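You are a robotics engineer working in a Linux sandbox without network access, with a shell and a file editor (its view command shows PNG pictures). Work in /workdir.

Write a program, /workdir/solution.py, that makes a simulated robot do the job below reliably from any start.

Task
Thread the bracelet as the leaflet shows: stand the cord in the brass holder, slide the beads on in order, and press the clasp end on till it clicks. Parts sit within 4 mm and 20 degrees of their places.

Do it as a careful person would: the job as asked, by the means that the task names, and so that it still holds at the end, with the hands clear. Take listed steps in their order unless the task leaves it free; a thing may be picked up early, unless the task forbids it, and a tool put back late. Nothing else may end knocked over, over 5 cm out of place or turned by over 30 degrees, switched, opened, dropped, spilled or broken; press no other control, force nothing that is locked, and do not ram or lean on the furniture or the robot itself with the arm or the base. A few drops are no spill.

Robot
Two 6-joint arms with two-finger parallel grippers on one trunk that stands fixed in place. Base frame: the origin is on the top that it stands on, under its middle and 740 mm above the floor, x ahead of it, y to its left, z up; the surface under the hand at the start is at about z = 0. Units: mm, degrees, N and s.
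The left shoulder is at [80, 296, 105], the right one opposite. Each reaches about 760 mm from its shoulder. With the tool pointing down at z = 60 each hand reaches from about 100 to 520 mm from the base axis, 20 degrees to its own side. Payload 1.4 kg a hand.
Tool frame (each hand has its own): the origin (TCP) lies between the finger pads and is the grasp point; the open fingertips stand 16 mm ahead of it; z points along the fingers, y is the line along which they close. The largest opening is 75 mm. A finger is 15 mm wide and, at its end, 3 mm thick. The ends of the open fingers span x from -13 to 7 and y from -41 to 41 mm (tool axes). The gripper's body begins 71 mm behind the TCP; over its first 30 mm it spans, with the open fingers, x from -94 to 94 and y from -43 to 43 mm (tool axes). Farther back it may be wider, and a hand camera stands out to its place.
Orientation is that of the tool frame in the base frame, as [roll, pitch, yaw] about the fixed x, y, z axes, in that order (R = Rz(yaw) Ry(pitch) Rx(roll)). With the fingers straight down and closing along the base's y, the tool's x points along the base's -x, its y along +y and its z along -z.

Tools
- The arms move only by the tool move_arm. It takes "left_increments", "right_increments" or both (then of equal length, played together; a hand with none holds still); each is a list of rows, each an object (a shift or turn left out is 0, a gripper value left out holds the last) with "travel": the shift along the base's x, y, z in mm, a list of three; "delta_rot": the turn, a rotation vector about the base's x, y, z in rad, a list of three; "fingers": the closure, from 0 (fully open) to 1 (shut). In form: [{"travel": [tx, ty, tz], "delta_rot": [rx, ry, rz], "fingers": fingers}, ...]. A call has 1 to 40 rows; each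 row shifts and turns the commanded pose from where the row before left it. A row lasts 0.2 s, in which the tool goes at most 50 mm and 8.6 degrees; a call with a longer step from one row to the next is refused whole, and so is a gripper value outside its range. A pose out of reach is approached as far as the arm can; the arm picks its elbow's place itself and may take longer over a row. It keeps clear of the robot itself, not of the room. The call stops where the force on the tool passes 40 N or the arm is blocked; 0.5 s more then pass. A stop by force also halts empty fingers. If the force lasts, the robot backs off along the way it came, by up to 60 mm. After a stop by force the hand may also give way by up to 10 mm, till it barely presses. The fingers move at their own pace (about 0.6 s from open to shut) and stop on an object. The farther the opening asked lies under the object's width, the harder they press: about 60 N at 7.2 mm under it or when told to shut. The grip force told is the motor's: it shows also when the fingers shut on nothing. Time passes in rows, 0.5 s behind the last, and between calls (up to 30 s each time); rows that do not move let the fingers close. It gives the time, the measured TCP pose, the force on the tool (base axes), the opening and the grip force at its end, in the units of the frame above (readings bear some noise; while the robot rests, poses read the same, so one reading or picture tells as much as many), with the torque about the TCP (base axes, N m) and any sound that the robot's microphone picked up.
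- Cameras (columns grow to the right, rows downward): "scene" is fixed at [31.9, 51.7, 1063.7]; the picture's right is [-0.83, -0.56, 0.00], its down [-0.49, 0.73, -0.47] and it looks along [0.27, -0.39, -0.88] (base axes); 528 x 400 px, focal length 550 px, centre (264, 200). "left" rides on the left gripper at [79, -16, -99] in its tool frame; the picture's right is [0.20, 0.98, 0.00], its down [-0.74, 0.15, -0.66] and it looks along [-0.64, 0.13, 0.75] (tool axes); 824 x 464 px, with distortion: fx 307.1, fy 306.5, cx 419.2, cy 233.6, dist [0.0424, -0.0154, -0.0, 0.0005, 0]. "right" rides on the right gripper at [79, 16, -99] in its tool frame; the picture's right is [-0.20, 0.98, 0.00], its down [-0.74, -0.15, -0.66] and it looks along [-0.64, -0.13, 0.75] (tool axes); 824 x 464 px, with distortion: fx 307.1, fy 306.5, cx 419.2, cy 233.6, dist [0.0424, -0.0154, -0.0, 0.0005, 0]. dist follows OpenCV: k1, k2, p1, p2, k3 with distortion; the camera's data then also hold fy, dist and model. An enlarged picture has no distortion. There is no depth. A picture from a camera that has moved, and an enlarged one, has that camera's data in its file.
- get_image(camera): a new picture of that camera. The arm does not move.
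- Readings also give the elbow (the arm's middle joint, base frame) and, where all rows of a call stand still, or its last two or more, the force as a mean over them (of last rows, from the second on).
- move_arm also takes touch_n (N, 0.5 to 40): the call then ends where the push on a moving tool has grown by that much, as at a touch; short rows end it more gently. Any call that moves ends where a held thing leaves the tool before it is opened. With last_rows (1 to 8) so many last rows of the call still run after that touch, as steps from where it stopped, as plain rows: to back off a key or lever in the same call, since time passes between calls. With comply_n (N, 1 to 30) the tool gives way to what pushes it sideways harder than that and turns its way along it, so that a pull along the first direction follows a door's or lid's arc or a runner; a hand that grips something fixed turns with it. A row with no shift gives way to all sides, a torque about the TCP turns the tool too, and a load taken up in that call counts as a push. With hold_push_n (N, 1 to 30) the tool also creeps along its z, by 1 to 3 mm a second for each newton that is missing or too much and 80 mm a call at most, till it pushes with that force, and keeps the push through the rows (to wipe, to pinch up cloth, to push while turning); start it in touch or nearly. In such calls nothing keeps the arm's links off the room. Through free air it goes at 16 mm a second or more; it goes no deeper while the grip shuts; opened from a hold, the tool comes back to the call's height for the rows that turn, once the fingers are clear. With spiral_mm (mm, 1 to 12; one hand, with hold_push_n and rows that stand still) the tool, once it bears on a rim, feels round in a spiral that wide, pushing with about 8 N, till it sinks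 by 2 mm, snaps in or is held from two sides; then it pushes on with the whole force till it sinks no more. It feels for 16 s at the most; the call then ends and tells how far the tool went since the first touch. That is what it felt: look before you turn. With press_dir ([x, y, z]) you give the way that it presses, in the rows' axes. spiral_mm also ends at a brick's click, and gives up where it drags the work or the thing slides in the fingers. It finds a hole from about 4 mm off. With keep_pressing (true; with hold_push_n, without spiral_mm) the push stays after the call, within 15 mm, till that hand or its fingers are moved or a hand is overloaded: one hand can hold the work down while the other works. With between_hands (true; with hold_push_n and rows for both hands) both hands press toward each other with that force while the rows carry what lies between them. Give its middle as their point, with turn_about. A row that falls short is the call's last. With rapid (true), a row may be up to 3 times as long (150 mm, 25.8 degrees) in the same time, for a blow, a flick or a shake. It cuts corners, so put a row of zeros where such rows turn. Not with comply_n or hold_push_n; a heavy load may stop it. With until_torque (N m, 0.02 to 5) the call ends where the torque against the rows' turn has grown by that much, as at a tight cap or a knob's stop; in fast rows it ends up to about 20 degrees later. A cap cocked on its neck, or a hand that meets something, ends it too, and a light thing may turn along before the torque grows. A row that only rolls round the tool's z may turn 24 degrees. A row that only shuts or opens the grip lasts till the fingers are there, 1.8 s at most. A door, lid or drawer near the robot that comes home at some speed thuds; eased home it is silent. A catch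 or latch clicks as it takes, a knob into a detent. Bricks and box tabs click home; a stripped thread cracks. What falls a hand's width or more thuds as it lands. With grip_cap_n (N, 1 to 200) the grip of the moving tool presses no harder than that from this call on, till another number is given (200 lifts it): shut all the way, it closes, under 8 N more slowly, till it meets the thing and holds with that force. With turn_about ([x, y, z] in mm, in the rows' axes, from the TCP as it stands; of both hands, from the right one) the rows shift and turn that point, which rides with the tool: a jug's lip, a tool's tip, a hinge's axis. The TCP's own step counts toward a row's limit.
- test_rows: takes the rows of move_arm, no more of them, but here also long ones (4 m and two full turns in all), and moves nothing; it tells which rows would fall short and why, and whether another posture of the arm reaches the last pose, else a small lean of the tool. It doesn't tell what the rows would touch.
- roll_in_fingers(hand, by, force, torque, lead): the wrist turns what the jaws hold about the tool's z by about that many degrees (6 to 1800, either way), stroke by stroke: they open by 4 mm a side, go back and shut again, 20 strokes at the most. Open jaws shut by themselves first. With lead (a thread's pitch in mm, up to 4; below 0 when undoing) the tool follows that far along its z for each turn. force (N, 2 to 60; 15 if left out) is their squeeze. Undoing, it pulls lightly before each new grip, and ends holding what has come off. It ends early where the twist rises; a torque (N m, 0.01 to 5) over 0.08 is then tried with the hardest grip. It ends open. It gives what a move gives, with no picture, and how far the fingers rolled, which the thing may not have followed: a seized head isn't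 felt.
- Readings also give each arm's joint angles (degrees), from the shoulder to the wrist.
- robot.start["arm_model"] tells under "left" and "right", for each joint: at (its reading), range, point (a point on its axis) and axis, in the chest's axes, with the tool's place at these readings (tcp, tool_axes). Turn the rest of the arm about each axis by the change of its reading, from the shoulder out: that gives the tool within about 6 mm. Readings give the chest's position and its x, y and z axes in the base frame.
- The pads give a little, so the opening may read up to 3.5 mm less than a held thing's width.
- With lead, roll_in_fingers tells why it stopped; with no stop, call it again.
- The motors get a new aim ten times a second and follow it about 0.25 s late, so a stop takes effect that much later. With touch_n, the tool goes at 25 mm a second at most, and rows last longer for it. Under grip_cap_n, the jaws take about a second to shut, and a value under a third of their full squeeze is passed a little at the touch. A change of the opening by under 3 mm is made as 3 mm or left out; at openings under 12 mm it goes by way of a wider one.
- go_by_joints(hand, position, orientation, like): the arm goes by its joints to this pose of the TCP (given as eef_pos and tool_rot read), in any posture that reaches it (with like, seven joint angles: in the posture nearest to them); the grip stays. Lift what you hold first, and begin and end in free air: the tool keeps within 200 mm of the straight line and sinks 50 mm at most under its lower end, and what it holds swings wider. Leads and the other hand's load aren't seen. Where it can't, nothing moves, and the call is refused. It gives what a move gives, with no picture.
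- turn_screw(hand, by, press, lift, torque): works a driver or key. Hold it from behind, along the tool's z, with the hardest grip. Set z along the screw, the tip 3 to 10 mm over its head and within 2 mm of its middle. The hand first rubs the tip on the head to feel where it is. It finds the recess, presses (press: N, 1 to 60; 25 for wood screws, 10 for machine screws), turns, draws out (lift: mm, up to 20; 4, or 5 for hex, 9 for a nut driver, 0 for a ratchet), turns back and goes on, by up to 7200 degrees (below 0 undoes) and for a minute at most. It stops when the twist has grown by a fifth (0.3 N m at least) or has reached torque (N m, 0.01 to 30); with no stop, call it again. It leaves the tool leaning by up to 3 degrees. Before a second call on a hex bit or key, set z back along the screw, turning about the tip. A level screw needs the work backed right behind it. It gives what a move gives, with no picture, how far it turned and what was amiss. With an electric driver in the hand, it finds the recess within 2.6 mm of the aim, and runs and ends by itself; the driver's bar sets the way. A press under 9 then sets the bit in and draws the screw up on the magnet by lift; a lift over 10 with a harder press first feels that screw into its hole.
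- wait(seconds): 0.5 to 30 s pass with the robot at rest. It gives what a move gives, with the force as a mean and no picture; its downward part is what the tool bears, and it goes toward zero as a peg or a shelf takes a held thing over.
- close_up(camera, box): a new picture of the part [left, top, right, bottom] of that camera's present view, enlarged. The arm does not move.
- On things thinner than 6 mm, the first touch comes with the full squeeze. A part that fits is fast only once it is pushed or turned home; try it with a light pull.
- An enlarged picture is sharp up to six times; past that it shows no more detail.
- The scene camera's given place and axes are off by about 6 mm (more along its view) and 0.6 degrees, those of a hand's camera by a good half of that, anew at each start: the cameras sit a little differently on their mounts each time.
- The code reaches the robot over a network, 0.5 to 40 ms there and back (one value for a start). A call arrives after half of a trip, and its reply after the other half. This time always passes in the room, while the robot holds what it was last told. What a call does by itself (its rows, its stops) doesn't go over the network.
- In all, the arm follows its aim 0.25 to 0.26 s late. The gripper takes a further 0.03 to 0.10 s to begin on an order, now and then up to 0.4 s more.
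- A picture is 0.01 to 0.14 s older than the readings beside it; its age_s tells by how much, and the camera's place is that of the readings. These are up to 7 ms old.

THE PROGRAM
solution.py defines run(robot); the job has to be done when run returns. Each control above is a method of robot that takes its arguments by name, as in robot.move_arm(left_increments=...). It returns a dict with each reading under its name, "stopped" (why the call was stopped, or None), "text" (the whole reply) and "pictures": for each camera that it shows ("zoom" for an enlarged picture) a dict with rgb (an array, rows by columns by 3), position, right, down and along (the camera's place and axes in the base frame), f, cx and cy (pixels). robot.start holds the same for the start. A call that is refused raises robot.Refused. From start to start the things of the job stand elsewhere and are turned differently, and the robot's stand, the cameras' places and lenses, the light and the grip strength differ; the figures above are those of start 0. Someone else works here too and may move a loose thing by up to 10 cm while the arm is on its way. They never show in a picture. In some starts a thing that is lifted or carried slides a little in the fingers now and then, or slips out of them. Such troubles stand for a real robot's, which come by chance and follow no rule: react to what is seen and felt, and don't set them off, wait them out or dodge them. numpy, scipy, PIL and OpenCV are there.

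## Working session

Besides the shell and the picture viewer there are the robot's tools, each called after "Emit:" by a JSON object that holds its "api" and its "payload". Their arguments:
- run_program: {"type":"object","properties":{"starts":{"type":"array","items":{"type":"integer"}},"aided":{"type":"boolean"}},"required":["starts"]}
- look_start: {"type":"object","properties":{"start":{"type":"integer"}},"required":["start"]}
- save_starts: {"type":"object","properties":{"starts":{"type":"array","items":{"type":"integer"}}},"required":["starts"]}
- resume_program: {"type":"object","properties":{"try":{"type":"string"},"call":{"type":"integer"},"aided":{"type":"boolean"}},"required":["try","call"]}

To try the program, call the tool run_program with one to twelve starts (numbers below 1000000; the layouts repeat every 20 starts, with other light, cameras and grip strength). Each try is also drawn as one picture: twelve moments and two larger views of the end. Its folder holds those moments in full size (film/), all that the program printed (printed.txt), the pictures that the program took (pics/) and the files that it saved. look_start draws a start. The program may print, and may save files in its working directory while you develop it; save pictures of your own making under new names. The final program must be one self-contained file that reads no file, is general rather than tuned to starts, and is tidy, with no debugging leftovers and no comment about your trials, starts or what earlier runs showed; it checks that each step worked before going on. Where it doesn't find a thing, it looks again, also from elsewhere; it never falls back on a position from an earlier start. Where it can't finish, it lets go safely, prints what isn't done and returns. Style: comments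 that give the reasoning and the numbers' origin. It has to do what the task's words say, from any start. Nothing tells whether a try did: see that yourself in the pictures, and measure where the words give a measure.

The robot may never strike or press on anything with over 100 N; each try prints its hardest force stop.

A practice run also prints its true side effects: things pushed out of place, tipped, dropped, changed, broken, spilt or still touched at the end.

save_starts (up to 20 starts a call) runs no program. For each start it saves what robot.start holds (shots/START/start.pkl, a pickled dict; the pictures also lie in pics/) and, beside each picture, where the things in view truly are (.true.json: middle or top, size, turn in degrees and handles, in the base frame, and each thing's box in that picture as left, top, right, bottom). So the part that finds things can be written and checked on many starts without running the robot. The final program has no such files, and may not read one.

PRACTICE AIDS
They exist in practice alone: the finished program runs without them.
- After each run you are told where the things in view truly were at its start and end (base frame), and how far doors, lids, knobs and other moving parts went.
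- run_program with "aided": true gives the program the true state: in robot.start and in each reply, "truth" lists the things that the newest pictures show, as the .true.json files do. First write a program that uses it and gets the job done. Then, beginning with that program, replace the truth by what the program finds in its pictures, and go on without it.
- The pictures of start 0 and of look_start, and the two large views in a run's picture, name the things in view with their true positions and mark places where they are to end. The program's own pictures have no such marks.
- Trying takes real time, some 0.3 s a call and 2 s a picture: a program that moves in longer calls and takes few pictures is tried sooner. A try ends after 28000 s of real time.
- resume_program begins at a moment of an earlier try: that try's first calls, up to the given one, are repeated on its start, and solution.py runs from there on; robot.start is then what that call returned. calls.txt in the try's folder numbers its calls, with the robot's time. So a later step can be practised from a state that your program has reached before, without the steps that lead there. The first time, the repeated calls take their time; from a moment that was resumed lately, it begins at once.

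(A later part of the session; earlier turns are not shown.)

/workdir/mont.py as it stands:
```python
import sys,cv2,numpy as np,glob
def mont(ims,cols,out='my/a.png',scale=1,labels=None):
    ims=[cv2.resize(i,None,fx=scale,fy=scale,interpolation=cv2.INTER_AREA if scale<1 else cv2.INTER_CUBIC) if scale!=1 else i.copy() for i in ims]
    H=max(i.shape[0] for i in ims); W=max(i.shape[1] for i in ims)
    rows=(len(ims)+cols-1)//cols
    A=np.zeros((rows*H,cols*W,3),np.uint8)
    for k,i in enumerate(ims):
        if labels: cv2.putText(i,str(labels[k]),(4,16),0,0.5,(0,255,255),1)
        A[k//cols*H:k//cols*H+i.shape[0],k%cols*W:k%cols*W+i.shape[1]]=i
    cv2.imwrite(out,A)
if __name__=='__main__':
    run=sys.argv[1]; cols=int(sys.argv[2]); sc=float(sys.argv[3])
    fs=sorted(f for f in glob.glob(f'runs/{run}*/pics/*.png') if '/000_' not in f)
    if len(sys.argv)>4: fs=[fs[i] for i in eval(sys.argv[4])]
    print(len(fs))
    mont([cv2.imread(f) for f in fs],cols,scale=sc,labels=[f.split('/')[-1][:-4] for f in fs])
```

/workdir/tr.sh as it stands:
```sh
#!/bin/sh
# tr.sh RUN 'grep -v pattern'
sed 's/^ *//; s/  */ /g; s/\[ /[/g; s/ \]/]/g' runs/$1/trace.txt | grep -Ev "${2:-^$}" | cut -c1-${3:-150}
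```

```bash
cd /workdir && cat dev.py show.py ed.py && ./tr.sh 015_start3 'XXXX' 170 | wc -l && ./tr.sh 015_start3 'XXXX' 190 | tail -75
```

```text
# ---------------- development wrapper (not part of the final program)
import pickle, traceback, functools, os, time
np.set_printoptions(precision=1, suppress=True, linewidth=200)
TR = open('trace.txt', 'w'); DEPTH = [0]; PICS = []; TRUTH = {}; NOTES = []; STATS = []
def T(*a): print('  ' * DEPTH[0] + ' '.join(str(x) for x in a), file=TR, flush=True)
def fmt(x):
    if isinstance(x, Pose): return f'<{x.p} y{bearing(x.R[:,0]):.0f} t{np.degrees(np.arccos(np.clip(abs(x.R[2,2]),0,1))):.1f}>'
    if isinstance(x, (tuple, list)): return '(' + ','.join(fmt(y) for y in x[:12]) + ')'
    if isinstance(x, (float, np.floating)): return f'{x:.2f}'
    if isinstance(x, (np.ndarray, str, int, bool)) or x is None: return str(x)
    if isinstance(x, View): return f'v{getattr(x, "n", "")}'
    return SHN.get(id(x), '_')
SHN = {id(v[0]): k for k, v in KINDS.items()}; SHN.update({id(globals()[k]): k for k in ('TRAY', 'HOLDER', 'BLOCK', 'CORD', 'TIP')})
def traced(cls, name, pre=False):
    f = getattr(cls, name) if cls else globals()[name]
    @functools.wraps(f)
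    def g(*a, **k):
        s = name + fmt(a[1:] if cls else a)
        if pre: T(s)
        DEPTH[0] += 1
        try: r = f(*a, **k)
        finally: DEPTH[0] -= 1
        if not pre or r is not None: T('=' if pre else s + ' =', fmt(r))
        return r
    setattr(cls, name, g) if cls else globals().__setitem__(name, g)
for n in ('survey', 'scan', 'find', 'take_cord', 'stand_cord', 'press', 'learn_tip', 'pick', 'set_down', 'onto_cord', 'let_go', 'thread') + tuple(n for n in ('stand_up', 'recover') if hasattr(Job, n)): traced(Job, n, True)
for n in ('level_on', 'in_hand', 'see_tip', 'rests_on_stack'): traced(Job, n)
for n in ('go', 'lower', 'travel'): traced(Hand, n)
traced(None, 'fingertip_error')
_creep = Hand.creep; QUIET = [False]
def creep(self, point, goal, within):
    e0 = goal - self.pose(point); n = self.robot.n; QUIET[0] = True
    try: _creep(self, point, goal, within)
    finally: QUIET[0] = False
    T('creep', e0, '->', goal - self.pose(point), 'in', self.robot.n - n)
Hand.creep = creep
_look = Hand.look
def look(self, *a):
    v = _look(self, *a); v.n = len(PICS); v.marks = []
    PICS.append(dict(jpg=cv2.imencode('.jpg', v.rgb[:, :, ::-1], [1, 97])[1], f=v.f, centre=v.centre, pose=(v.pose.p, v.pose.R), hand=(self.pose.p, self.pose.R), marks=v.marks, width=self.width))
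    return v
Hand.look = look
_match = View.match
def match(self, shape, pose, shift, spin, grain, keep=None, prior=None):
    p, s = _match(self, shape, pose, shift, spin, grain, keep, prior)
    if hasattr(self, 'marks'): self.marks.append((SHN.get(id(shape)), s, p.p, p.R, self.outline(shape, p, keep)[1].astype('f2')))
    if shape in (TIP, CORD) or keep is not None: T('~', SHN.get(id(shape)), f'{s:.2f}', fmt(p), 'd', p.p - pose.p)
    return p, s
View.match = match
_level = Hand.level
def level(self, seen):
    r = _level(self, seen); T('~frame', np.degrees(rotvec(self.tilt)), f'{self.rise:.1f}'); return r
Hand.level = level
class Spy:
    def __init__(s, robot): s.r = robot; s.start = robot.start; s.n = 0; s.t = 0; s.see(robot.start)
    def see(s, r):
        for t in r.get('truth') or []:
            if not any(k in t['name'] for k in ('ceramic', 'gold barrel', 'ribbed', 'crystal', 'clasp', 'tray', 'bracelet cord', 'copper')): continue
            key = (t['name'], tuple(t['centre']), t['yaw'], t['tilt'])
            if key not in TRUTH: TRUTH[key] = 1; T('#', t['name'], t['centre'], t['yaw'], t['tilt'])
    def __getattr__(s, name):
        def call(**k):
            r = getattr(s.r, name)(**k); s.n += 1; s.t = r.get('t', s.t)
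            if name == 'move_arm':
                rows = k['right_increments']; d = sum((np.array(x.get('travel', [0, 0, 0.])) for x in rows))
                if not QUIET[0] or r['stopped'] or r.get('heard'): T(f'.{s.n} t{r["t"]} n{len(rows)}', d, '->', r['right_eef_pos'], 'F', r.get('right_mean force', r['right_contact_force']), 'w', r['right_width'], r.get('heard') or '', r['stopped'] or '')
                if r['stopped']: NOTES.append(f'{s.n}:' + r['stopped'][:70])
            elif name == 'test_rows':
                if 'every' not in r['text']: T('?', r['text'][22:110])
            else: s.see(r)
            return r
        return call
_run = run
def run(robot):
    spy = Spy(robot); t0 = time.process_time()
    try: _run(spy)
    except Exception: print(traceback.format_exc()[-700:])
    pickle.dump(PICS, open('pics.pkl', 'wb'))
    print(f'calls {spy.n} pics {len(PICS)} t {spy.t:.0f} cpu {time.process_time() - t0:.0f}', NOTES[:4])
import sys,pickle,cv2,numpy as np,glob
from mont import mont
d=sorted(glob.glob(f'runs/{sys.argv[1]}'))[0]; P=pickle.load(open(d+'/pics.pkl','rb')); idx=list(eval(sys.argv[2])); ims=[]
sc=float(sys.argv[4]) if len(sys.argv)>4 else .55
for i in idx:
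    p=P[i]; im=cv2.imdecode(p['jpg'],1)
    for k,(n,s,_,_,uv) in enumerate(p['marks']):
        col=[(0,255,0),(255,0,255),(255,255,0),(0,0,255),(0,255,255)][k%5]
        for q in uv[::2].astype(float): cv2.circle(im,tuple(int(x) for x in (q-.5)*16),16,col,-1,cv2.LINE_AA,4)
        if k<8: cv2.putText(im,f'{n} {s:.2f}',(4,60+24*k),0,.8,col,2)
    ims.append(im)
mont(ims,int(sys.argv[3]) if len(sys.argv)>3 else 4,scale=sc,labels=idx)
import re
def sub(f,a,b,new):
    """replace text from marker a up to (not including) marker b"""
    s=open(f).read(); i=s.index(a); j=s.index(b,i+1) if b else len(s); open(f,'w').write(s[:i]+new+s[j:])
def rep(f,a,b):
    s=open(f).read(); assert s.count(a)==1,(s.count(a),a); open(f,'w').write(s.replace(a,b))
783
.604 t590.0 n5 [0.4 -2. -36.8] -> [288.1, -193.6, 41.0] F [-2.3, -2.9, 11.2] w 13.8 
go(<[285.6 -195.2 33.9] y163 t61.4>) = None
.605 t590.9 n2 [0. 0. -3.] -> [288.5, -192.2, 39.6] F [-2.7, -5.1, 17.5] w 13.8 
.606 t591.8 n2 [0. 0. -3.] -> [289.5, -190.6, 38.1] F [-3.6, -4.9, 20.4] w 13.8 
.607 t593.2 n2 [0. 0. -3.] -> [289.6, -188.9, 39.6] F [-0.2, -1.3, 2.2] w 13.8 stopped in row 2 (right hand): the arm was blocked (hand on something outside); the commanded pose is now the m
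.608 t594.2 n2 [0. 0. 5.6] -> [288.5, -190.7, 40.5] F [0.0, -0.4, -1.4] w 13.8 
lower(30) = 1.40
.609 t595.1 n1 [0. 0. 0.] -> [289.0, -190.1, 41.4] F [0.41, 0.14, -0.92] w 25.7 
.610 t596.4 n4 [0. 0. 55.] -> [288.9, -189.6, 97.2] F [0.2, -0.1, -0.1] w 25.7 
pick(spacer)
find(spacer)
= <[300.1 -196.2 26.1] y-99 t2.2>
.612 t598.6 n8 [7.1 -5.7 -7.9] -> [296.5, -195.3, 89.4] F [-1.2, -0.2, -0.9] w 25.7 
travel(<[295.8 -195.6 90.6] y171 t28.0>,(<[293. -196.8 37.6] y171 t28.0>)) = True
.613 t599.3 n1 [0. 0. 0.] -> [296.5, -195.3, 89.5] F [-1.08, -0.12, -0.47] w 25.7 
# silver ribbed spacer [334.0, -200.0, 5.0] -103.0 90
.616 t600.4 n2 [0. 0. 0.] -> [296.5, -195.3, 89.5] F [-0.67, -0.33, -0.72] w 25.7 
find(spacer,[300.1 -196.2 26.1])
scan([300.1 -196.2 0.])
.617 t601.5 n1 [0. 0. 0.] -> [296.3, -195.0, 89.5] F [-0.69, -0.52, -0.52] w 74.6 
.619 t603.9 n9 [-34.7 -17.6 79.] -> [261.9, -212.1, 168.4] F [-0.8, 0.7, -1.5] w 74.6 
travel(<[261.7 -212.8 170.] y-157 t6.8>) = True
scan([299.1 -402.4 0.])
.621 t607.2 n1 [0. 0. 0.] -> [262.0, -212.1, 168.4] F [-0.57, -0.3, -0.62] w 74.6 
.623 t610.7 n15 [0.3 -174.2 0.4] -> [262.9, -385.7, 169.4] F [1.4, 0.6, -0.1] w 74.6 
travel(<[262.1 -386.6 170.] y157 t6.5>) = True
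~frame [0.8 -0.4 0.] -0.2
level_on(v90,TRAY,<[299.1 -402.4 0.] y-106 t0.0>,35) = <[299.3 -399.2 0.] y-106 t0.0>
scan([244.6 -44.6 0.])
.625 t614.2 n1 [0. 0. 0.] -> [262.9, -385.8, 169.5] F [0.3, -0.15, 0.13] w 74.6 
.627 t619.3 n23 [-50.6 296.7 1.] -> [212.4, -90.4, 168.9] F [1.2, 1.4, 1.9] w 74.6 
travel(<[212.2 -89.4 170.] y-126 t9.2>) = True
~frame [-0.8 0.2 0.] -1.0
level_on(v91,TRAY,<[244.6 -44.6 0.] y-97 t0.0>,35) = <[242. -42.4 0.] y-96 t0.0>
scan([410.1 -196.2 0.])
.629 t622.7 n1 [0. 0. 0.] -> [212.2, -90.1, 168.9] F [-0.12, -0.49, -0.35] w 74.6 
.631 t625.6 n12 [97.2 -135.8 2.1] -> [309.2, -224.7, 172.9] F [-0.1, 0.8, 0.9] w 74.6 
travel(<[309.1 -226.2 170.] y-163 t15.0>) = True
scan([355.1 -101. 0.])
.633 t629.5 n1 [0. 0. 0.] -> [309.2, -224.7, 172.8] F [0.37, 0.42, 0.37] w 74.6 
.635 t631.3 n6 [-33.2 69.9 -1.4] -> [276.2, -157.4, 170.6] F [0.0, -0.4, 0.3] w 74.6 
travel(<[275.4 -154.7 170.] y-146 t15.0>) = True
~frame [2.3 -3.6 -0.] -8.0
level_on(v93,TRAY,<[242. -42.4 0.] y-96 t0.0>,35) = <[247.1 -39.5 0.] y-97 t0.0>
scan([245.1 -101. 0.])
.637 t634.9 n1 [0. 0. 0.] -> [276.2, -157.3, 170.7] F [-0.12, -0.3, -0.14] w 74.6 
travel(<[236.9 -109.7 170.] y-133 t1.2>) = False
.639 t636.5 n5 [-66.4 18.2 6.9] -> [210.7, -138.9, 177.4] F [-0.7, -1.2, -0.7] w 74.6 
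travel(<[209.7 -139. 170.] y-133 t8.6>) = True
~frame [-0.4 -0.2 0.] -1.0
level_on(v94,TRAY,<[247.1 -39.5 0.] y-97 t0.0>,35) = <[238.6 -41.9 -0.] y-96 t0.0>
scan([190.1 -196.2 0.])
.641 t640.6 n1 [0. 0. 0.] -> [210.7, -138.7, 177.5] F [-0.42, -0.4, -0.77] w 74.6 
travel(<[169.3 -212.8 170.] y-141 t4.0>) = False
travel(<[200.5 -187.9 170.] y-141 t4.0>) = False
travel(<[231.8 -162.9 170.] y-141 t10.0>) = False
travel(<[263.1 -138. 170.] y-141 t10.0>) = False
scan([245.1 -291.5 0.])
.642 t641.4 n1 [0. 0. 0.] -> [210.7, -138.7, 177.5] F [-0.22, -0.8, -0.64] w 74.6 
.644 t644.7 n14 [-10.6 -154.7 -6.3] -> [198.7, -290.2, 172.2] F [0.8, -0.2, 0.0] w 74.6 
travel(<[199.6 -293.6 170.] y-177 t7.5>) = True
~frame [0. -4.1 -0.] -8.6
level_on(v95,TRAY,<[299.3 -399.2 0.] y-106 t0.0>,35) = <[314.8 -396.7 0.] y-106 t0.0>
scan([355.1 -291.5 0.])
.646 t648.4 n1 [0. 0. 0.] -> [198.6, -290.3, 172.2] F [0.35, 0.34, 0.21] w 74.6 
travel(<[319.7 -292.5 170.] y-178 t5.6>) = False
.648 t650.1 n6 [81.5 -3.2 6.4] -> [278.3, -295.1, 178.0] F [-0.8, 1.2, -1.1] w 74.6 
travel(<[279.7 -293.7 170.] y-178 t12.5>) = True
~frame [-0.1 -3.3 -0.] -13.4
level_on(v96,TRAY,<[314.8 -396.7 0.] y-106 t0.0>,35) = <[310.8 -401.1 0.] y-106 t0.0>
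survey()
.650 t654.3 n1 [0. 0. 0.] -> [278.4, -295.0, 178.0] F [-0.91, -0.09, -0.78] w 74.6 
travel(<[239.8 -296.3 170.] y-179 t5.0>) = False
travel(<[207.2 -196.9 170.] y-145 t5.0>) = False
travel(<[121.4 -131. 170.] y-110 t5.0>) = False
```

```bash
cd /workdir && ./tr.sh 015_start3 'XXXX' 170 | head -708 | tail -62; python show.py '015*' "range(80,92)" 4 .45
```

```text
creep [-1.8 0.2 -10.6] -> [-0.4 -0.3 0.7] in 7
# teal ceramic bead [378.0, -200.0, 221.0] -89.0 0
~ red 0.98 <[378.3 -200.2 222.1] y-87 t0.4> d [0.1 -0. -0.]
~ red 0.98 <[378.6 -200.2 222.] y-87 t0.4> d [0.3 -0.1 -0.2]
~ red 0.68 <[376. -198.1 220.8] y-84 t25.1> d [-1.4 0.5 1.1]
in_hand(v79,red,<[0.9 0.3 12.9] y-90 t28.7>,_,6,30) = <[0.8 0.2 13.] y-90 t28.5>
~ TIP 0.90 <[379.7 -200.7 208.9] y-87 t0.5> d [0.4 -0.4 -0.]
see_tip(v79,10,14) = True
creep [-0.1 -0.6 -6.1] -> [-0.5 0.1 2.5] in 9
.561 t543.1 n2 [0. 0. -3.] -> [373.2, -201.1, 221.0] F [0.9, 0.4, 0.9] w 16.9 
.562 t544.0 n2 [0. 0. -2.8] -> [373.3, -201.6, 219.2] F [1.1, 0.9, 0.5] w 16.9 
.563 t545.0 n2 [0. 0. -2.] -> [372.5, -201.8, 215.6] F [0.8, 0.6, 0.0] w 16.9 
lower(6.03) = 8.60
= (<[0.8 0.2 13.] y-90 t28.5>,True)
.564 t545.9 n2 [0. 0. -3.] -> [372.7, -201.5, 212.8] F [1.6, -0.2, 1.8] w 16.9 
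.565 t546.8 n2 [0. 0. -3.] -> [373.6, -201.9, 209.0] F [2.0, -0.2, 2.4] w 16.9 
.566 t547.7 n2 [0. 0. -3.] -> [373.5, -201.9, 206.5] F [0.7, 0.5, 0.4] w 16.9 
.567 t548.6 n2 [0. 0. -3.] -> [372.6, -201.8, 203.5] F [0.1, 1.1, 0.1] w 16.9 
.568 t549.6 n2 [0. 0. -3.] -> [372.5, -202.0, 200.2] F [0.7, 0.2, -0.5] w 16.9 
.569 t550.5 n2 [0. 0. -3.] -> [372.5, -201.8, 197.7] F [1.4, -0.3, 0.3] w 16.9 
.570 t551.4 n2 [0. 0. -3.] -> [372.6, -201.9, 194.3] F [0.8, 0.8, 0.6] w 16.9 
.571 t552.3 n2 [0. 0. -3.] -> [372.8, -201.3, 191.6] F [0.8, 0.6, 1.0] w 16.9 
lower(25) = 24.00
let_go()
.572 t553.3 n1 [0. 0. 0.] -> [372.7, -201.5, 191.1] F [1.15, 0.61, 1.21] w 30.9 
.573 t554.6 n4 [-49.9 -2.6 -0.] -> [327.3, -203.2, 193.6] F [0.2, -0.2, 1.0] w 30.9 
.574 t555.7 n3 [-25.8 -5.4 23.6] -> [299.1, -210.8, 214.2] F [-0.6, -0.2, -0.3] w 30.9 
go(<[301.5 -208.6 218.4] y-177 t27.6>) = None
# teal ceramic bead [376.0, -200.0, 129.0] -87.0 0
rests_on_stack(teal) = _
thread(spacer)
pick(spacer)
find(spacer)
= <[269.7 -1.5 6.7] y90 t1.6>
.577 t560.7 n22 [-33.5 209.7 -144.4] -> [261.3, -3.1, 71.9] F [-0.2, 0.6, 0.0] w 30.9 
travel(<[265.4 -1.5 71.1] y-180 t28.0>,(<[263.7 -4. 18.1] y-180 t28.0>)) = True
.578 t562.1 n1 [0. 0. 0.] -> [261.8, -2.0, 72.3] F [-0.48, -0.83, -0.45] w 25.0 
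~frame [1.2 -0.2 0.] -2.5
level_on(v81,TRAY,<[241.8 -42.2 0.] y-96 t0.0>,35) = <[244.6 -44.6 0.] y-97 t0.0>
.581 t563.7 n4 [8.1 -2. -34.2] -> [272.9, -1.2, 39.5] F [0.4, -0.3, -0.2] w 25.0 
go(<[269.4 -4. 36.] y-178 t28.0>) = None
creep [-3.7 -3.1 -15.3] -> [-0.1 -0.3 0.6] in 9
creep [-1.8 1. 0.3] -> [-0.6 0.2 0.9] in 2
.595 t575.8 n2 [0. 0. 0.] -> [268.0, -2.7, 23.8] F [0.19, -0.34, 1.04] w 13.8 
.596 t577.3 n5 [0. 0. 55.] -> [267.3, -4.2, 73.0] F [-0.6, -0.5, -1.0] w 13.8 
= <[3.5 0. 13.3] y-90 t28.7>
onto_cord(spacer,<[3.5 0. 13.3] y-90 t28.7>)
.598 t581.7 n19 [64.3 -199.1 170.4] -> [328.7, -200.4, 246.9] F [-0.6, -0.5, -0.4] w 13.8 
travel(<[331.2 -203.2 244.9] y-177 t28.7>) = True
.599 t582.8 n3 [47.5 -0.5 -6.2] -> [376.0, -201.6, 240.2] F [0.2, -0.6, -1.1] w 13.8 
go(<[376.2 -200.9 241.9] y-177 t28.7>) = None
# silver ribbed spacer [378.0, -200.0, 227.0] -90.0 1
~ spacer 0.54 <[379.1 -201.2 227.9] y-87 t0.7> d [-0.2 0.4 -0.6]
~ spacer 0.70 <[378.4 -204.1 222.] y-84 t32.6> d [1.6 -0. -0.6]
~ spacer 0.70 <[374.1 -203.9 226.3] y-87 t24.6> d [-3.4 0.4 1.8]
in_hand(v85,spacer,<[3.5 0. 13.3] y-90 t28.7>,_,6,30) = <[7.5 -2.3 18.6] y-92 t61.4>
= (<[7.5 -2.3 18.6] y-92 t61.4>,False)
set_down(spacer,<[7.5 -2.3 18.6] y-92 t61.4>)
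.602 t588.4 n25 [-90.5 6.9 -171.7] -> [286.4, -193.3, 69.1] F [0.3, -2.0, -0.1] w 13.8 
travel(<[285.6 -195.2 69.9] y163 t61.4>,(<[282.9 -196.5 16.9] y163 t61.4>)) = True
# silver ribbed spacer [297.0, -198.0, 57.0] -107.0 35
# copper barrel bead [265.0, -47.0, 10.0] -94.0 0
```

View /workdir/my/a.png

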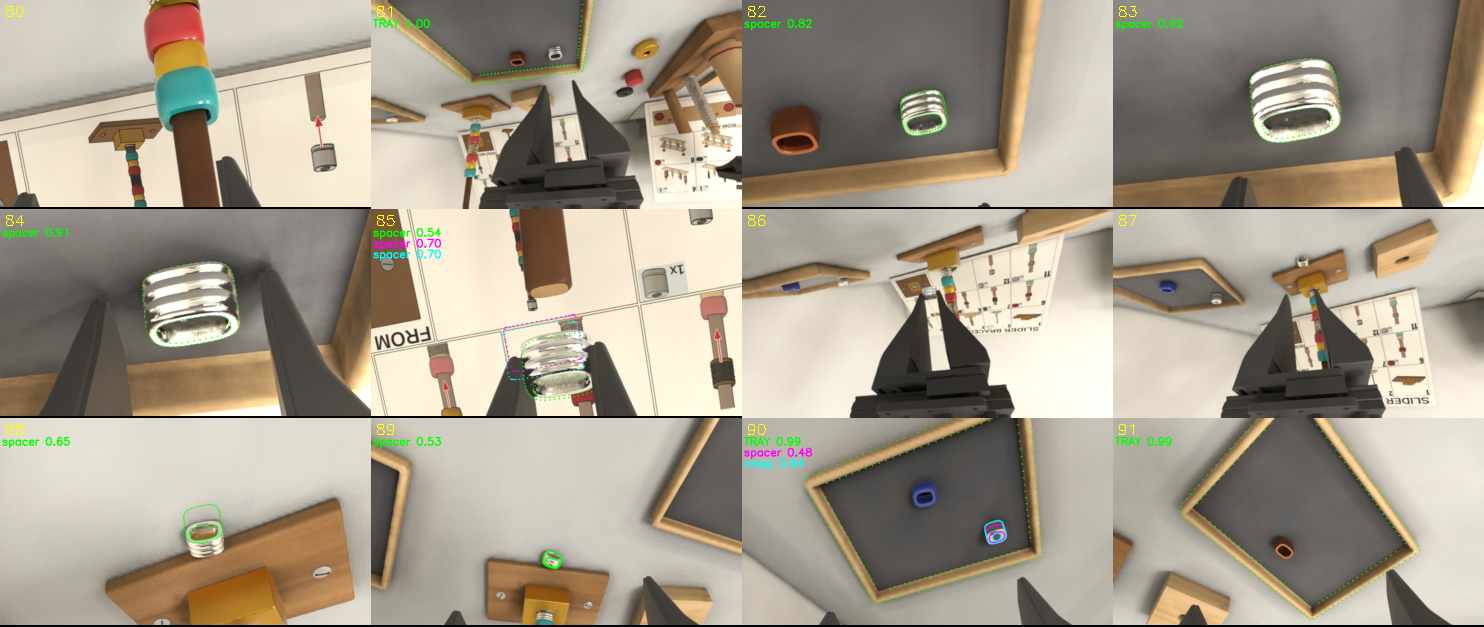

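```bash
cd /workdir && ./tr.sh 015_start3 '^\.|^travel|^go|^~frame|^level_on|^find|^pick|^let_go|^= <|^onto|^see_tip' 130 | head -230 | cut -c1-120
```

```text
# silver ribbed spacer [271.0, -5.0, 9.0] -90.0 0
# teal ceramic bead [266.0, -435.0, 11.0] -120.0 0
# gold barrel bead [226.0, 2.0, 10.0] -119.0 0
# red ceramic bead [310.0, -450.0, 11.0] -91.0 0
# crystal barrel [212.0, -85.0, 14.0] -86.0 0
# red ceramic bead [295.0, -352.0, 11.0] -112.0 0
# gold barrel bead [257.0, -92.0, 10.0] -98.0 0
# teal ceramic bead [324.0, -408.0, 11.0] -128.0 0
# silver ribbed spacer [219.0, -41.0, 9.0] -82.0 0
# brown bracelet cord [378.0, -75.0, 104.0] -85.0 0
# silver clasp end [338.0, -367.0, 12.0] -109.0 0
survey()
fingertip_error((v1,v3,v5),(<[242.2 -298.8 169.4] y-180 t4.8>,<[206.6 -196.7 171.1] y-145 t5.2>,<[122.5 -130.3 170.7] y-
scan([301.1 -397.5 0.])
scan([235.2 -39.3 0.])
stand_cord()
take_cord()
# copper barrel bead [264.0, -49.0, 10.0] -94.0 0
creep [1.2 -2.1 -6.7] -> [0.3 0.7 2.1] in 6
# brown bracelet cord [378.0, -76.0, 104.0] -85.0 1
# brown bracelet cord [345.0, -184.0, 144.0] -90.0 0
# brown bracelet cord [375.0, -198.0, 143.0] -90.0 0
~ CORD 0.77 <[375.7 -199.1 45.] y-87 t0.9> d [-0.3 0.3 -0.1]
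~ CORD 0.76 <[375.8 -199.1 44.8] y-87 t1.3> d [-0. -0.2 -0.1]
in_hand(v13,CORD,<[33.3 -0.1 130.9] y-90 t15.3>,_,15,0) = <[33.5 0.2 131.] y-90 t15.8>
creep [1.8 -2. -8.] -> [-0.2 0.6 0.7] in 5
# brown bracelet cord [378.0, -201.0, 134.0] -90.0 0
~ CORD 0.75 <[377.6 -201.6 36.3] y-87 t1.2> d [0. 0. -0.]
~ CORD 0.76 <[377.8 -201.6 35.7] y-87 t1.5> d [0.3 0. -0.6]
in_hand(v14,CORD,<[33.5 0.2 131.] y-90 t15.4>,_,15,0) = <[33.5 0.2 131.1] y-90 t16.0>
creep [-0.2 0.3 -5.8] -> [0.3 -0.2 0.1] in 4
lower(15.44) = 15.40
press([0 0 9])
= _
learn_tip()
# brown bracelet cord [377.0, -200.0, 112.0] -90.0 0
~ TIP 1.00 <[379.9 -196.5 209.1] y-87 t0.1> d [2.4 0.1 -0.7]
thread(spacer)
# cast bead tray [242.0, -45.0, 7.0] -99.0 0
creep [-2.4 0.2 -12.8] -> [0.7 0.4 -0.4] in 4
creep [-1.2 1. -0.6] -> [-0.4 0.6 -0.] in 1
# silver ribbed spacer [379.0, -196.0, 228.0] -90.0 0
~ spacer 0.89 <[380.1 -197.2 228.6] y-88 t0.3> d [0.1 0.4 0.2]
~ spacer 0.95 <[381.7 -197.5 227.7] y-90 t4.1> d [1.7 0.1 -0.7]
~ spacer 0.75 <[376. -201.6 224.7] y-87 t32.6> d [-1.7 0.5 1.3]
in_hand(v21,spacer,<[2.9 0. 14.4] y-90 t28.4>,_,6,30) = <[2.7 0.4 14.2] y-90 t28.4>
~ TIP 0.98 <[379.3 -201.9 209.4] y-88 t0.5> d [-0.1 0.2 0.1]
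creep [-0.7 -4.6 -7.8] -> [-0.1 -0.5 -0.3] in 10
# silver ribbed spacer [378.0, -201.0, 221.0] -90.0 0
~ spacer 0.85 <[379.1 -201.1 221.3] y-88 t0.3> d [-0. -0. 0.]
~ spacer 0.73 <[376.5 -200.7 219.9] y-88 t26.6> d [-1.6 0.4 1.3]
~ spacer 0.96 <[380.6 -201.3 220.5] y-91 t4.4> d [1.5 -0.3 -0.8]
in_hand(v22,spacer,<[2.7 0.4 14.2] y-90 t28.4>,_,6,30) = <[2.7 0.4 14.2] y-90 t28.5>
~ TIP 0.90 <[379.1 -200.9 209.1] y-87 t0.3> d [-0.3 -0.2 -0.]
creep [0.1 0.2 -7.3] -> [0.1 -0.3 -0.3] in 5
lower(8.83) = 9.70
= (<[2.7 0.4 14.2] y-90 t28.5>,True)
lower(25) = 24.80
# silver ribbed spacer [378.0, -200.0, 38.0] -90.0 0
rests_on_stack(spacer) = _
thread(teal)
# blue ceramic bead [280.0, -393.0, 11.0] -116.0 0
# ceramic bead tray [302.0, -401.0, 7.0] -109.0 0
creep [-1. 0.5 -16.2] -> [-0.5 0.2 -0.4] in 7
creep [0.4 -0. -1.] -> [-0.3 0.5 1.] in 1
# teal ceramic bead [379.0, -200.0, 228.0] -90.0 0
~ red 0.93 <[378.8 -201.3 229.5] y-87 t0.3> d [0.3 0.4 -0.2]
~ red 0.98 <[379.7 -201.5 229.] y-88 t0.3> d [1.3 0.2 -0.6]
~ red 0.57 <[379. -201.2 229.1] y-81 t9.1> d [0.7 0.5 -0.2]
in_hand(v28,red,<[1.8 0. 11.7] y-90 t28.3>,_,6,30) = <[1.5 0.4 12.1] y-90 t28.6>
~ TIP 0.99 <[379.7 -201.6 208.8] y-87 t0.5> d [0.4 -0.3 -0.5]
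creep [0.5 -0.3 -6.9] -> [-0.3 -0. 0.2] in 5
# teal ceramic bead [380.0, -201.0, 221.0] -90.0 0
~ red 0.94 <[379.7 -201.7 222.4] y-87 t0.2> d [0.3 -0. -0.1]
~ red 0.98 <[380.2 -201.7 222.2] y-88 t0.3> d [0.8 -0.1 -0.3]
~ red 0.71 <[375.5 -201.1 221.1] y-86 t31.8> d [-2.7 0.9 1.7]
in_hand(v29,red,<[1.5 0.4 12.1] y-90 t28.6>,_,6,30) = <[1.3 0.3 12.3] y-90 t28.5>
~ TIP 0.91 <[379.8 -200.9 208.7] y-87 t0.4> d [0.5 -0.2 -0.1]
creep [-0.3 0.8 -6.5] -> [0.2 -0.3 -0.2] in 15
lower(8.69) = 0.50
# teal ceramic bead [380.0, -200.0, 229.0] -90.0 1
~ red 0.95 <[379.9 -199.2 230.] y-87 t0.3> d [0.2 -0. -0.1]
~ red 0.99 <[380.3 -199.2 229.8] y-88 t0.4> d [0.6 -0.1 -0.3]
~ red 0.60 <[379.7 -199. 229.7] y-81 t8.6> d [0.3 0.9 0.1]
in_hand(v30,red,<[1.3 0.3 12.3] y-90 t28.5>,_,6,30) = <[1.2 0.3 12.5] y-90 t28.6>
~ TIP 0.97 <[378.8 -200. 209.] y-87 t0.5> d [-0.6 0. 0.4]
creep [-2.1 -1. -7.8] -> [-0.2 0.1 -0.5] in 7
# teal ceramic bead [378.0, -200.0, 222.0] -90.0 0
~ red 0.99 <[378. -200.1 222.8] y-87 t0.3> d [0.1 -0. -0.1]
~ red 0.99 <[378.3 -200.1 222.7] y-87 t0.3> d [0.4 -0.1 -0.2]
~ red 0.72 <[375.4 -198.1 220.9] y-88 t31.6> d [-1.7 -0.5 0.8]
in_hand(v31,red,<[1.2 0.3 12.5] y-90 t28.6>,_,6,30) = <[1.1 0.2 12.6] y-90 t28.5>
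~ TIP 0.94 <[378.5 -200.1 209.3] y-87 t0.2> d [-0.6 -0.1 0.6]
creep [-0.2 -0.1 -6.9] -> [-0.2 0.1 0.2] in 12
lower(8.34) = 7.60
= (<[1.1 0.2 12.6] y-90 t28.5>,True)
lower(25) = 24.10
# teal ceramic bead [376.0, -200.0, 49.0] -93.0 0
# silver ribbed spacer [377.0, -200.0, 38.0] -90.0 0
rests_on_stack(teal) = _
thread(gold)
creep [0.2 -0.9 -15.1] -> [-0.4 -0.5 -0.5] in 7
creep [0.2 -0.5 -1.3] -> [-0.1 0.6 0.4] in 1
# gold barrel bead [378.0, -198.0, 228.0] -90.0 1
~ gold 0.96 <[378.9 -199.5 228.8] y-88 t0.1> d [0.2 0.3 0.3]
~ gold 0.97 <[379. -199.5 228.8] y-87 t0.2> d [0.1 -0.1 -0.2]
~ gold 0.63 <[378.6 -199.3 228.7] y-82 t7.1> d [-0.1 0.5 0.1]
in_hand(v37,gold,<[2.7 0. 12.8] y-90 t28.0>,_,6,30) = <[2.4 0.3 12.7] y-90 t28.1>
~ TIP 0.99 <[379.3 -201.6 209.3] y-88 t0.4> d [0.2 -0.1 0.1]
creep [0.3 -2.1 -7.1] -> [0. -0.1 1.6] in 8
# gold barrel bead [378.0, -200.0, 220.0] -90.0 0
~ gold 0.97 <[378.7 -201.4 220.4] y-87 t0.1> d [0. -0. -0.]
~ gold 0.75 <[377.3 -200.1 217.6] y-84 t33.5> d [-0.6 -0.3 -0.3]
~ gold 0.97 <[378.8 -201.4 220.4] y-87 t0.1> d [0.1 -0. -0.1]
in_hand(v38,gold,<[2.4 0.3 12.7] y-90 t28.1>,_,6,30) = <[2.3 0.2 12.7] y-90 t28.1>
~ TIP 0.97 <[378.8 -201.3 209.2] y-87 t0.2> d [-0.3 0.2 0.2]
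creep [0.3 0. -5.4] -> [0.1 0.3 1.] in 10
lower(7.47) = 7.00
= (<[2.3 0.2 12.7] y-90 t28.1>,True)
lower(25) = 25.30
# gold barrel bead [378.0, -201.0, 61.0] -90.0 0
rests_on_stack(gold) = _
thread(red)
creep [0.4 -0.5 -16.] -> [-0. -0.1 0.5] in 8
creep [1.2 0.6 -0.4] -> [0.3 -0.1 0.2] in 1
# red ceramic bead [381.0, -198.0, 229.0] -90.0 1
~ red 0.91 <[381.2 -199.6 230.2] y-88 t0.8> d [-0.1 0.5 -1.1]
~ red 0.97 <[382.5 -199.8 229.6] y-87 t1.1> d [1.6 0.1 -0.6]
~ red 0.85 <[383.6 -200. 228.9] y-90 t7.9> d [2.7 -0.1 -1.3]
in_hand(v44,red,<[1.3 0. 12.5] y-90 t27.7>,_,6,30) = <[1. 0.2 14.7] y-90 t27.2>
~ TIP 0.91 <[380.5 -201.6 209.6] y-88 t0.6> d [1.1 -0. -0.6]
creep [-2.7 -1.7 -6.1] -> [0.1 0.3 -0.6] in 5
# red ceramic bead [378.0, -201.0, 224.0] -90.0 1
~ red 0.98 <[379.3 -201.7 224.3] y-87 t1.0> d [-0. -0. 0.]
~ red 0.98 <[379.3 -201.7 224.3] y-88 t1.0> d [-0. -0. 0.]
~ red 0.70 <[379.3 -200.2 220.8] y-87 t32.1> d [0.9 -0.9 -0.7]
in_hand(v45,red,<[1. 0.2 14.7] y-90 t27.2>,_,6,30) = <[1. 0.2 14.6] y-90 t27.2>
~ TIP 0.94 <[378.9 -201.5 208.8] y-87 t0.4> d [-0.5 -0.2 0.3]
creep [-0.4 0.2 -8.7] -> [0.4 -0. -0.3] in 5
lower(8.77) = 1.10
# red ceramic bead [377.0, -201.0, 229.0] -90.0 0
~ red 0.95 <[378.2 -202.1 229.6] y-87 t0.3> d [-0. 0. 0.]
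~ red 0.97 <[378.1 -202. 229.7] y-87 t0.3> d [-0.1 0.1 0.1]
~ red 0.71 <[377.7 -202.3 226.4] y-87 t33.3> d [0.7 0.2 -0.6]
in_hand(v46,red,<[1. 0.2 14.6] y-90 t27.2>,_,6,30) = <[1.1 0.2 14.6] y-90 t27.2>
~ TIP 0.94 <[378.5 -201.3 209.4] y-88 t0.4> d [-0.6 -0.2 0.3]
creep [-0.4 0.6 -7.2] -> [0.4 0.4 0.] in 5
# red ceramic bead [376.0, -201.0, 222.0] -90.0 1
~ red 0.95 <[377. -202. 222.6] y-87 t0.8> d [-0. -0. 0.]
~ red 0.94 <[377. -202. 222.6] y-87 t0.8> d [-0. 0.4 0.1]
~ red 0.60 <[376.9 -201.8 222.3] y-83 t10.1> d [0. 0.5 0.1]
in_hand(v47,red,<[1.1 0.2 14.6] y-90 t27.2>,_,6,30) = <[1.1 0.2 14.6] y-90 t27.2>
~ TIP 0.97 <[378.9 -201.2 209.] y-87 t0.5> d [-0. -0.2 0.3]
creep [0.7 0.8 -6.7] -> [-0. 0.3 0.3] in 6
lower(8.17) = 8.40
= (<[1.1 0.2 14.6] y-90 t27.2>,True)
lower(25) = 24.10
# teal ceramic bead [376.0, -200.0, 48.0] -92.0 0
# red ceramic bead [376.0, -199.0, 72.0] -89.0 0
# gold barrel bead [377.0, -200.0, 60.0] -89.0 0
rests_on_stack(red) = _
thread(crystal)
creep [-0.8 0.2 -14.4] -> [0.2 -0.5 -0.6] in 7
creep [0.7 -0.6 -1.2] -> [0.2 0.2 1.] in 1
# crystal barrel [378.0, -200.0, 233.0] -91.0 1
~ crystal 0.91 <[379. -200. 234.3] y-87 t0.5> d [-0. 0.2 -0.3]
~ crystal 0.89 <[379.1 -200. 234.2] y-88 t0.6> d [0.2 0.2 0.1]
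~ crystal 0.69 <[376.3 -199.1 235.9] y-82 t12.1> d [-2.7 1.1 1.3]
in_hand(v53,crystal,<[1.4 0. 11.6] y-90 t28.4>,_,6,30) = <[1.5 0.2 11.9] y-90 t28.4>
~ TIP 0.94 <[378.2 -200.3 210.6] y-87 t0.2> d [-1.2 -0.2 0.8]
creep [0.2 -0.5 -7.5] -> [0.1 -0.2 0.] in 5
# crystal barrel [378.0, -200.0, 226.0] -91.0 0
~ crystal 0.93 <[378.7 -200.3 227.] y-88 t0.3> d [0. 0. -0.]
~ crystal 0.94 <[378.7 -200.3 227.] y-88 t0.2> d [0.1 -0. -0.]
~ crystal 0.72 <[375.3 -199.5 228.8] y-88 t18.4> d [-3.3 1.2 1.9]
in_hand(v54,crystal,<[1.5 0.2 11.9] y-90 t28.4>,_,6,30) = <[1.5 0.2 11.9] y-90 t28.3>
~ TIP 0.98 <[379. -200.8 209.1] y-87 t0.3> d [0.1 -0.1 0.1]
creep [0.2 -0.5 -7.3] -> [0. 0.2 -0.3] in 4
lower(8.79) = 8.10
= (<[1.5 0.2 11.9] y-90 t28.3>,True)
lower(25) = 25.10
# crystal barrel [377.0, -200.0, 89.0] -87.0 0
# red ceramic bead [377.0, -199.0, 72.0] -89.0 0
# gold barrel bead [377.0, -200.0, 60.0] -90.0 0
rests_on_stack(crystal) = _
thread(red)
creep [0.3 -1.6 -15.6] -> [-0.5 0. 1.7] in 9
creep [-0.1 -0.2 1.2] -> [-0.1 -0.2 1.2] in 0
# red ceramic bead [379.0, -197.0, 230.0] -90.0 1
~ red 0.98 <[379.4 -198.2 230.6] y-87 t0.6> d [0.1 0.3 -0.6]
~ red 0.99 <[380. -198.3 230.3] y-87 t0.7> d [0.9 0.1 -0.2]
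~ red 0.64 <[376.8 -197.6 232.1] y-86 t5.0> d [-2.3 0.7 1.6]
in_hand(v60,red,<[2.7 0. 11.4] y-90 t27.9>,_,6,30) = <[2.9 0.3 12.] y-90 t28.1>
~ TIP 0.98 <[379.6 -201.8 208.9] y-87 t0.4> d [0.8 -0.3 -0.2]
creep [-0.5 -3.5 -7.9] -> [0.3 0.2 0.3] in 6
# red ceramic bead [378.0, -201.0, 222.0] -91.0 1
~ red 0.98 <[378.6 -202.2 223.1] y-88 t0.2> d [0.2 -0. -0.1]
~ red 0.98 <[378.7 -202.2 223.] y-88 t0.3> d [0.3 -0.1 -0.1]
~ red 0.83 <[379.9 -202.4 222.3] y-90 t4.2> d [1.5 -0.3 -0.8]
in_hand(v61,red,<[2.9 0.3 12.] y-90 t28.1>,_,6,30) = <[2.8 0.2 12.2] y-90 t27.9>
~ TIP 0.94 <[379.2 -201.4 209.3] y-87 t0.2> d [0.1 -0. -0.1]
creep [0.6 0.8 -6.8] -> [0.4 0.1 0.4] in 5
lower(8.06) = 0.70
# red ceramic bead [379.0, -201.0, 230.0] -90.0 1
# crystal barrel [376.0, -200.0, 89.0] -87.0 0
~ red 0.98 <[379.7 -201.2 231.] y-87 t0.4> d [0.1 -0. -0.1]
~ red 0.99 <[379.9 -201.2 230.9] y-87 t0.4> d [0.3 -0. -0.2]
~ red 0.68 <[378.2 -200.9 231.9] y-89 t16.0> d [-1.5 0.3 0.5]
in_hand(v62,red,<[2.8 0.2 12.2] y-90 t27.9>,_,6,30) = <[2.7 0.2 12.3] y-90 t28.0>
~ TIP 0.92 <[379.3 -200.8 208.7] y-87 t0.7> d [0.3 -0.3 -0.3]
creep [-2. 0.4 -8.6] -> [0.1 -0.6 -0.4] in 7
# red ceramic bead [377.0, -200.0, 222.0] -90.0 1
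~ red 0.98 <[377.5 -200.1 223.2] y-87 t0.4> d [0. -0. -0.]
~ red 0.98 <[377.5 -200.1 223.2] y-87 t0.4> d [0. -0. -0.]
~ red 0.53 <[377. -198.4 223.1] y-91 t8.8> d [-0.3 0.4 0.5]
in_hand(v63,red,<[2.7 0.2 12.3] y-90 t28.0>,_,6,30) = <[2.7 0.2 12.3] y-90 t27.9>
~ TIP 0.95 <[379.1 -200. 209.] y-87 t0.4> d [0. -0. 0.]
creep [0.4 0.1 -7.2] -> [-0.3 0.2 1.2] in 12
lower(7.30) = 7.20
= (<[2.7 0.2 12.3] y-90 t27.9>,True)
lower(25) = 25.90
# red ceramic bead [377.0, -201.0, 105.0] -92.0 0
# crystal barrel [376.0, -199.0, 89.0] -90.0 0
# red ceramic bead [377.0, -199.0, 72.0] -91.0 0
rests_on_stack(red) = _
thread(gold)
creep [0.7 -1.5 -15.3] -> [0.1 0.7 0.9] in 7
creep [0.6 1.2 0.6] -> [-0.1 1. 1.1] in 2
# silver ribbed spacer [272.0, -5.0, 9.0] -90.0 0
# gold barrel bead [379.0, -199.0, 228.0] -90.0 1
```

```bash
cd /workdir && python show.py '015*' "[21,22,85,53]" 2 .9
```

```text
(no output)
```

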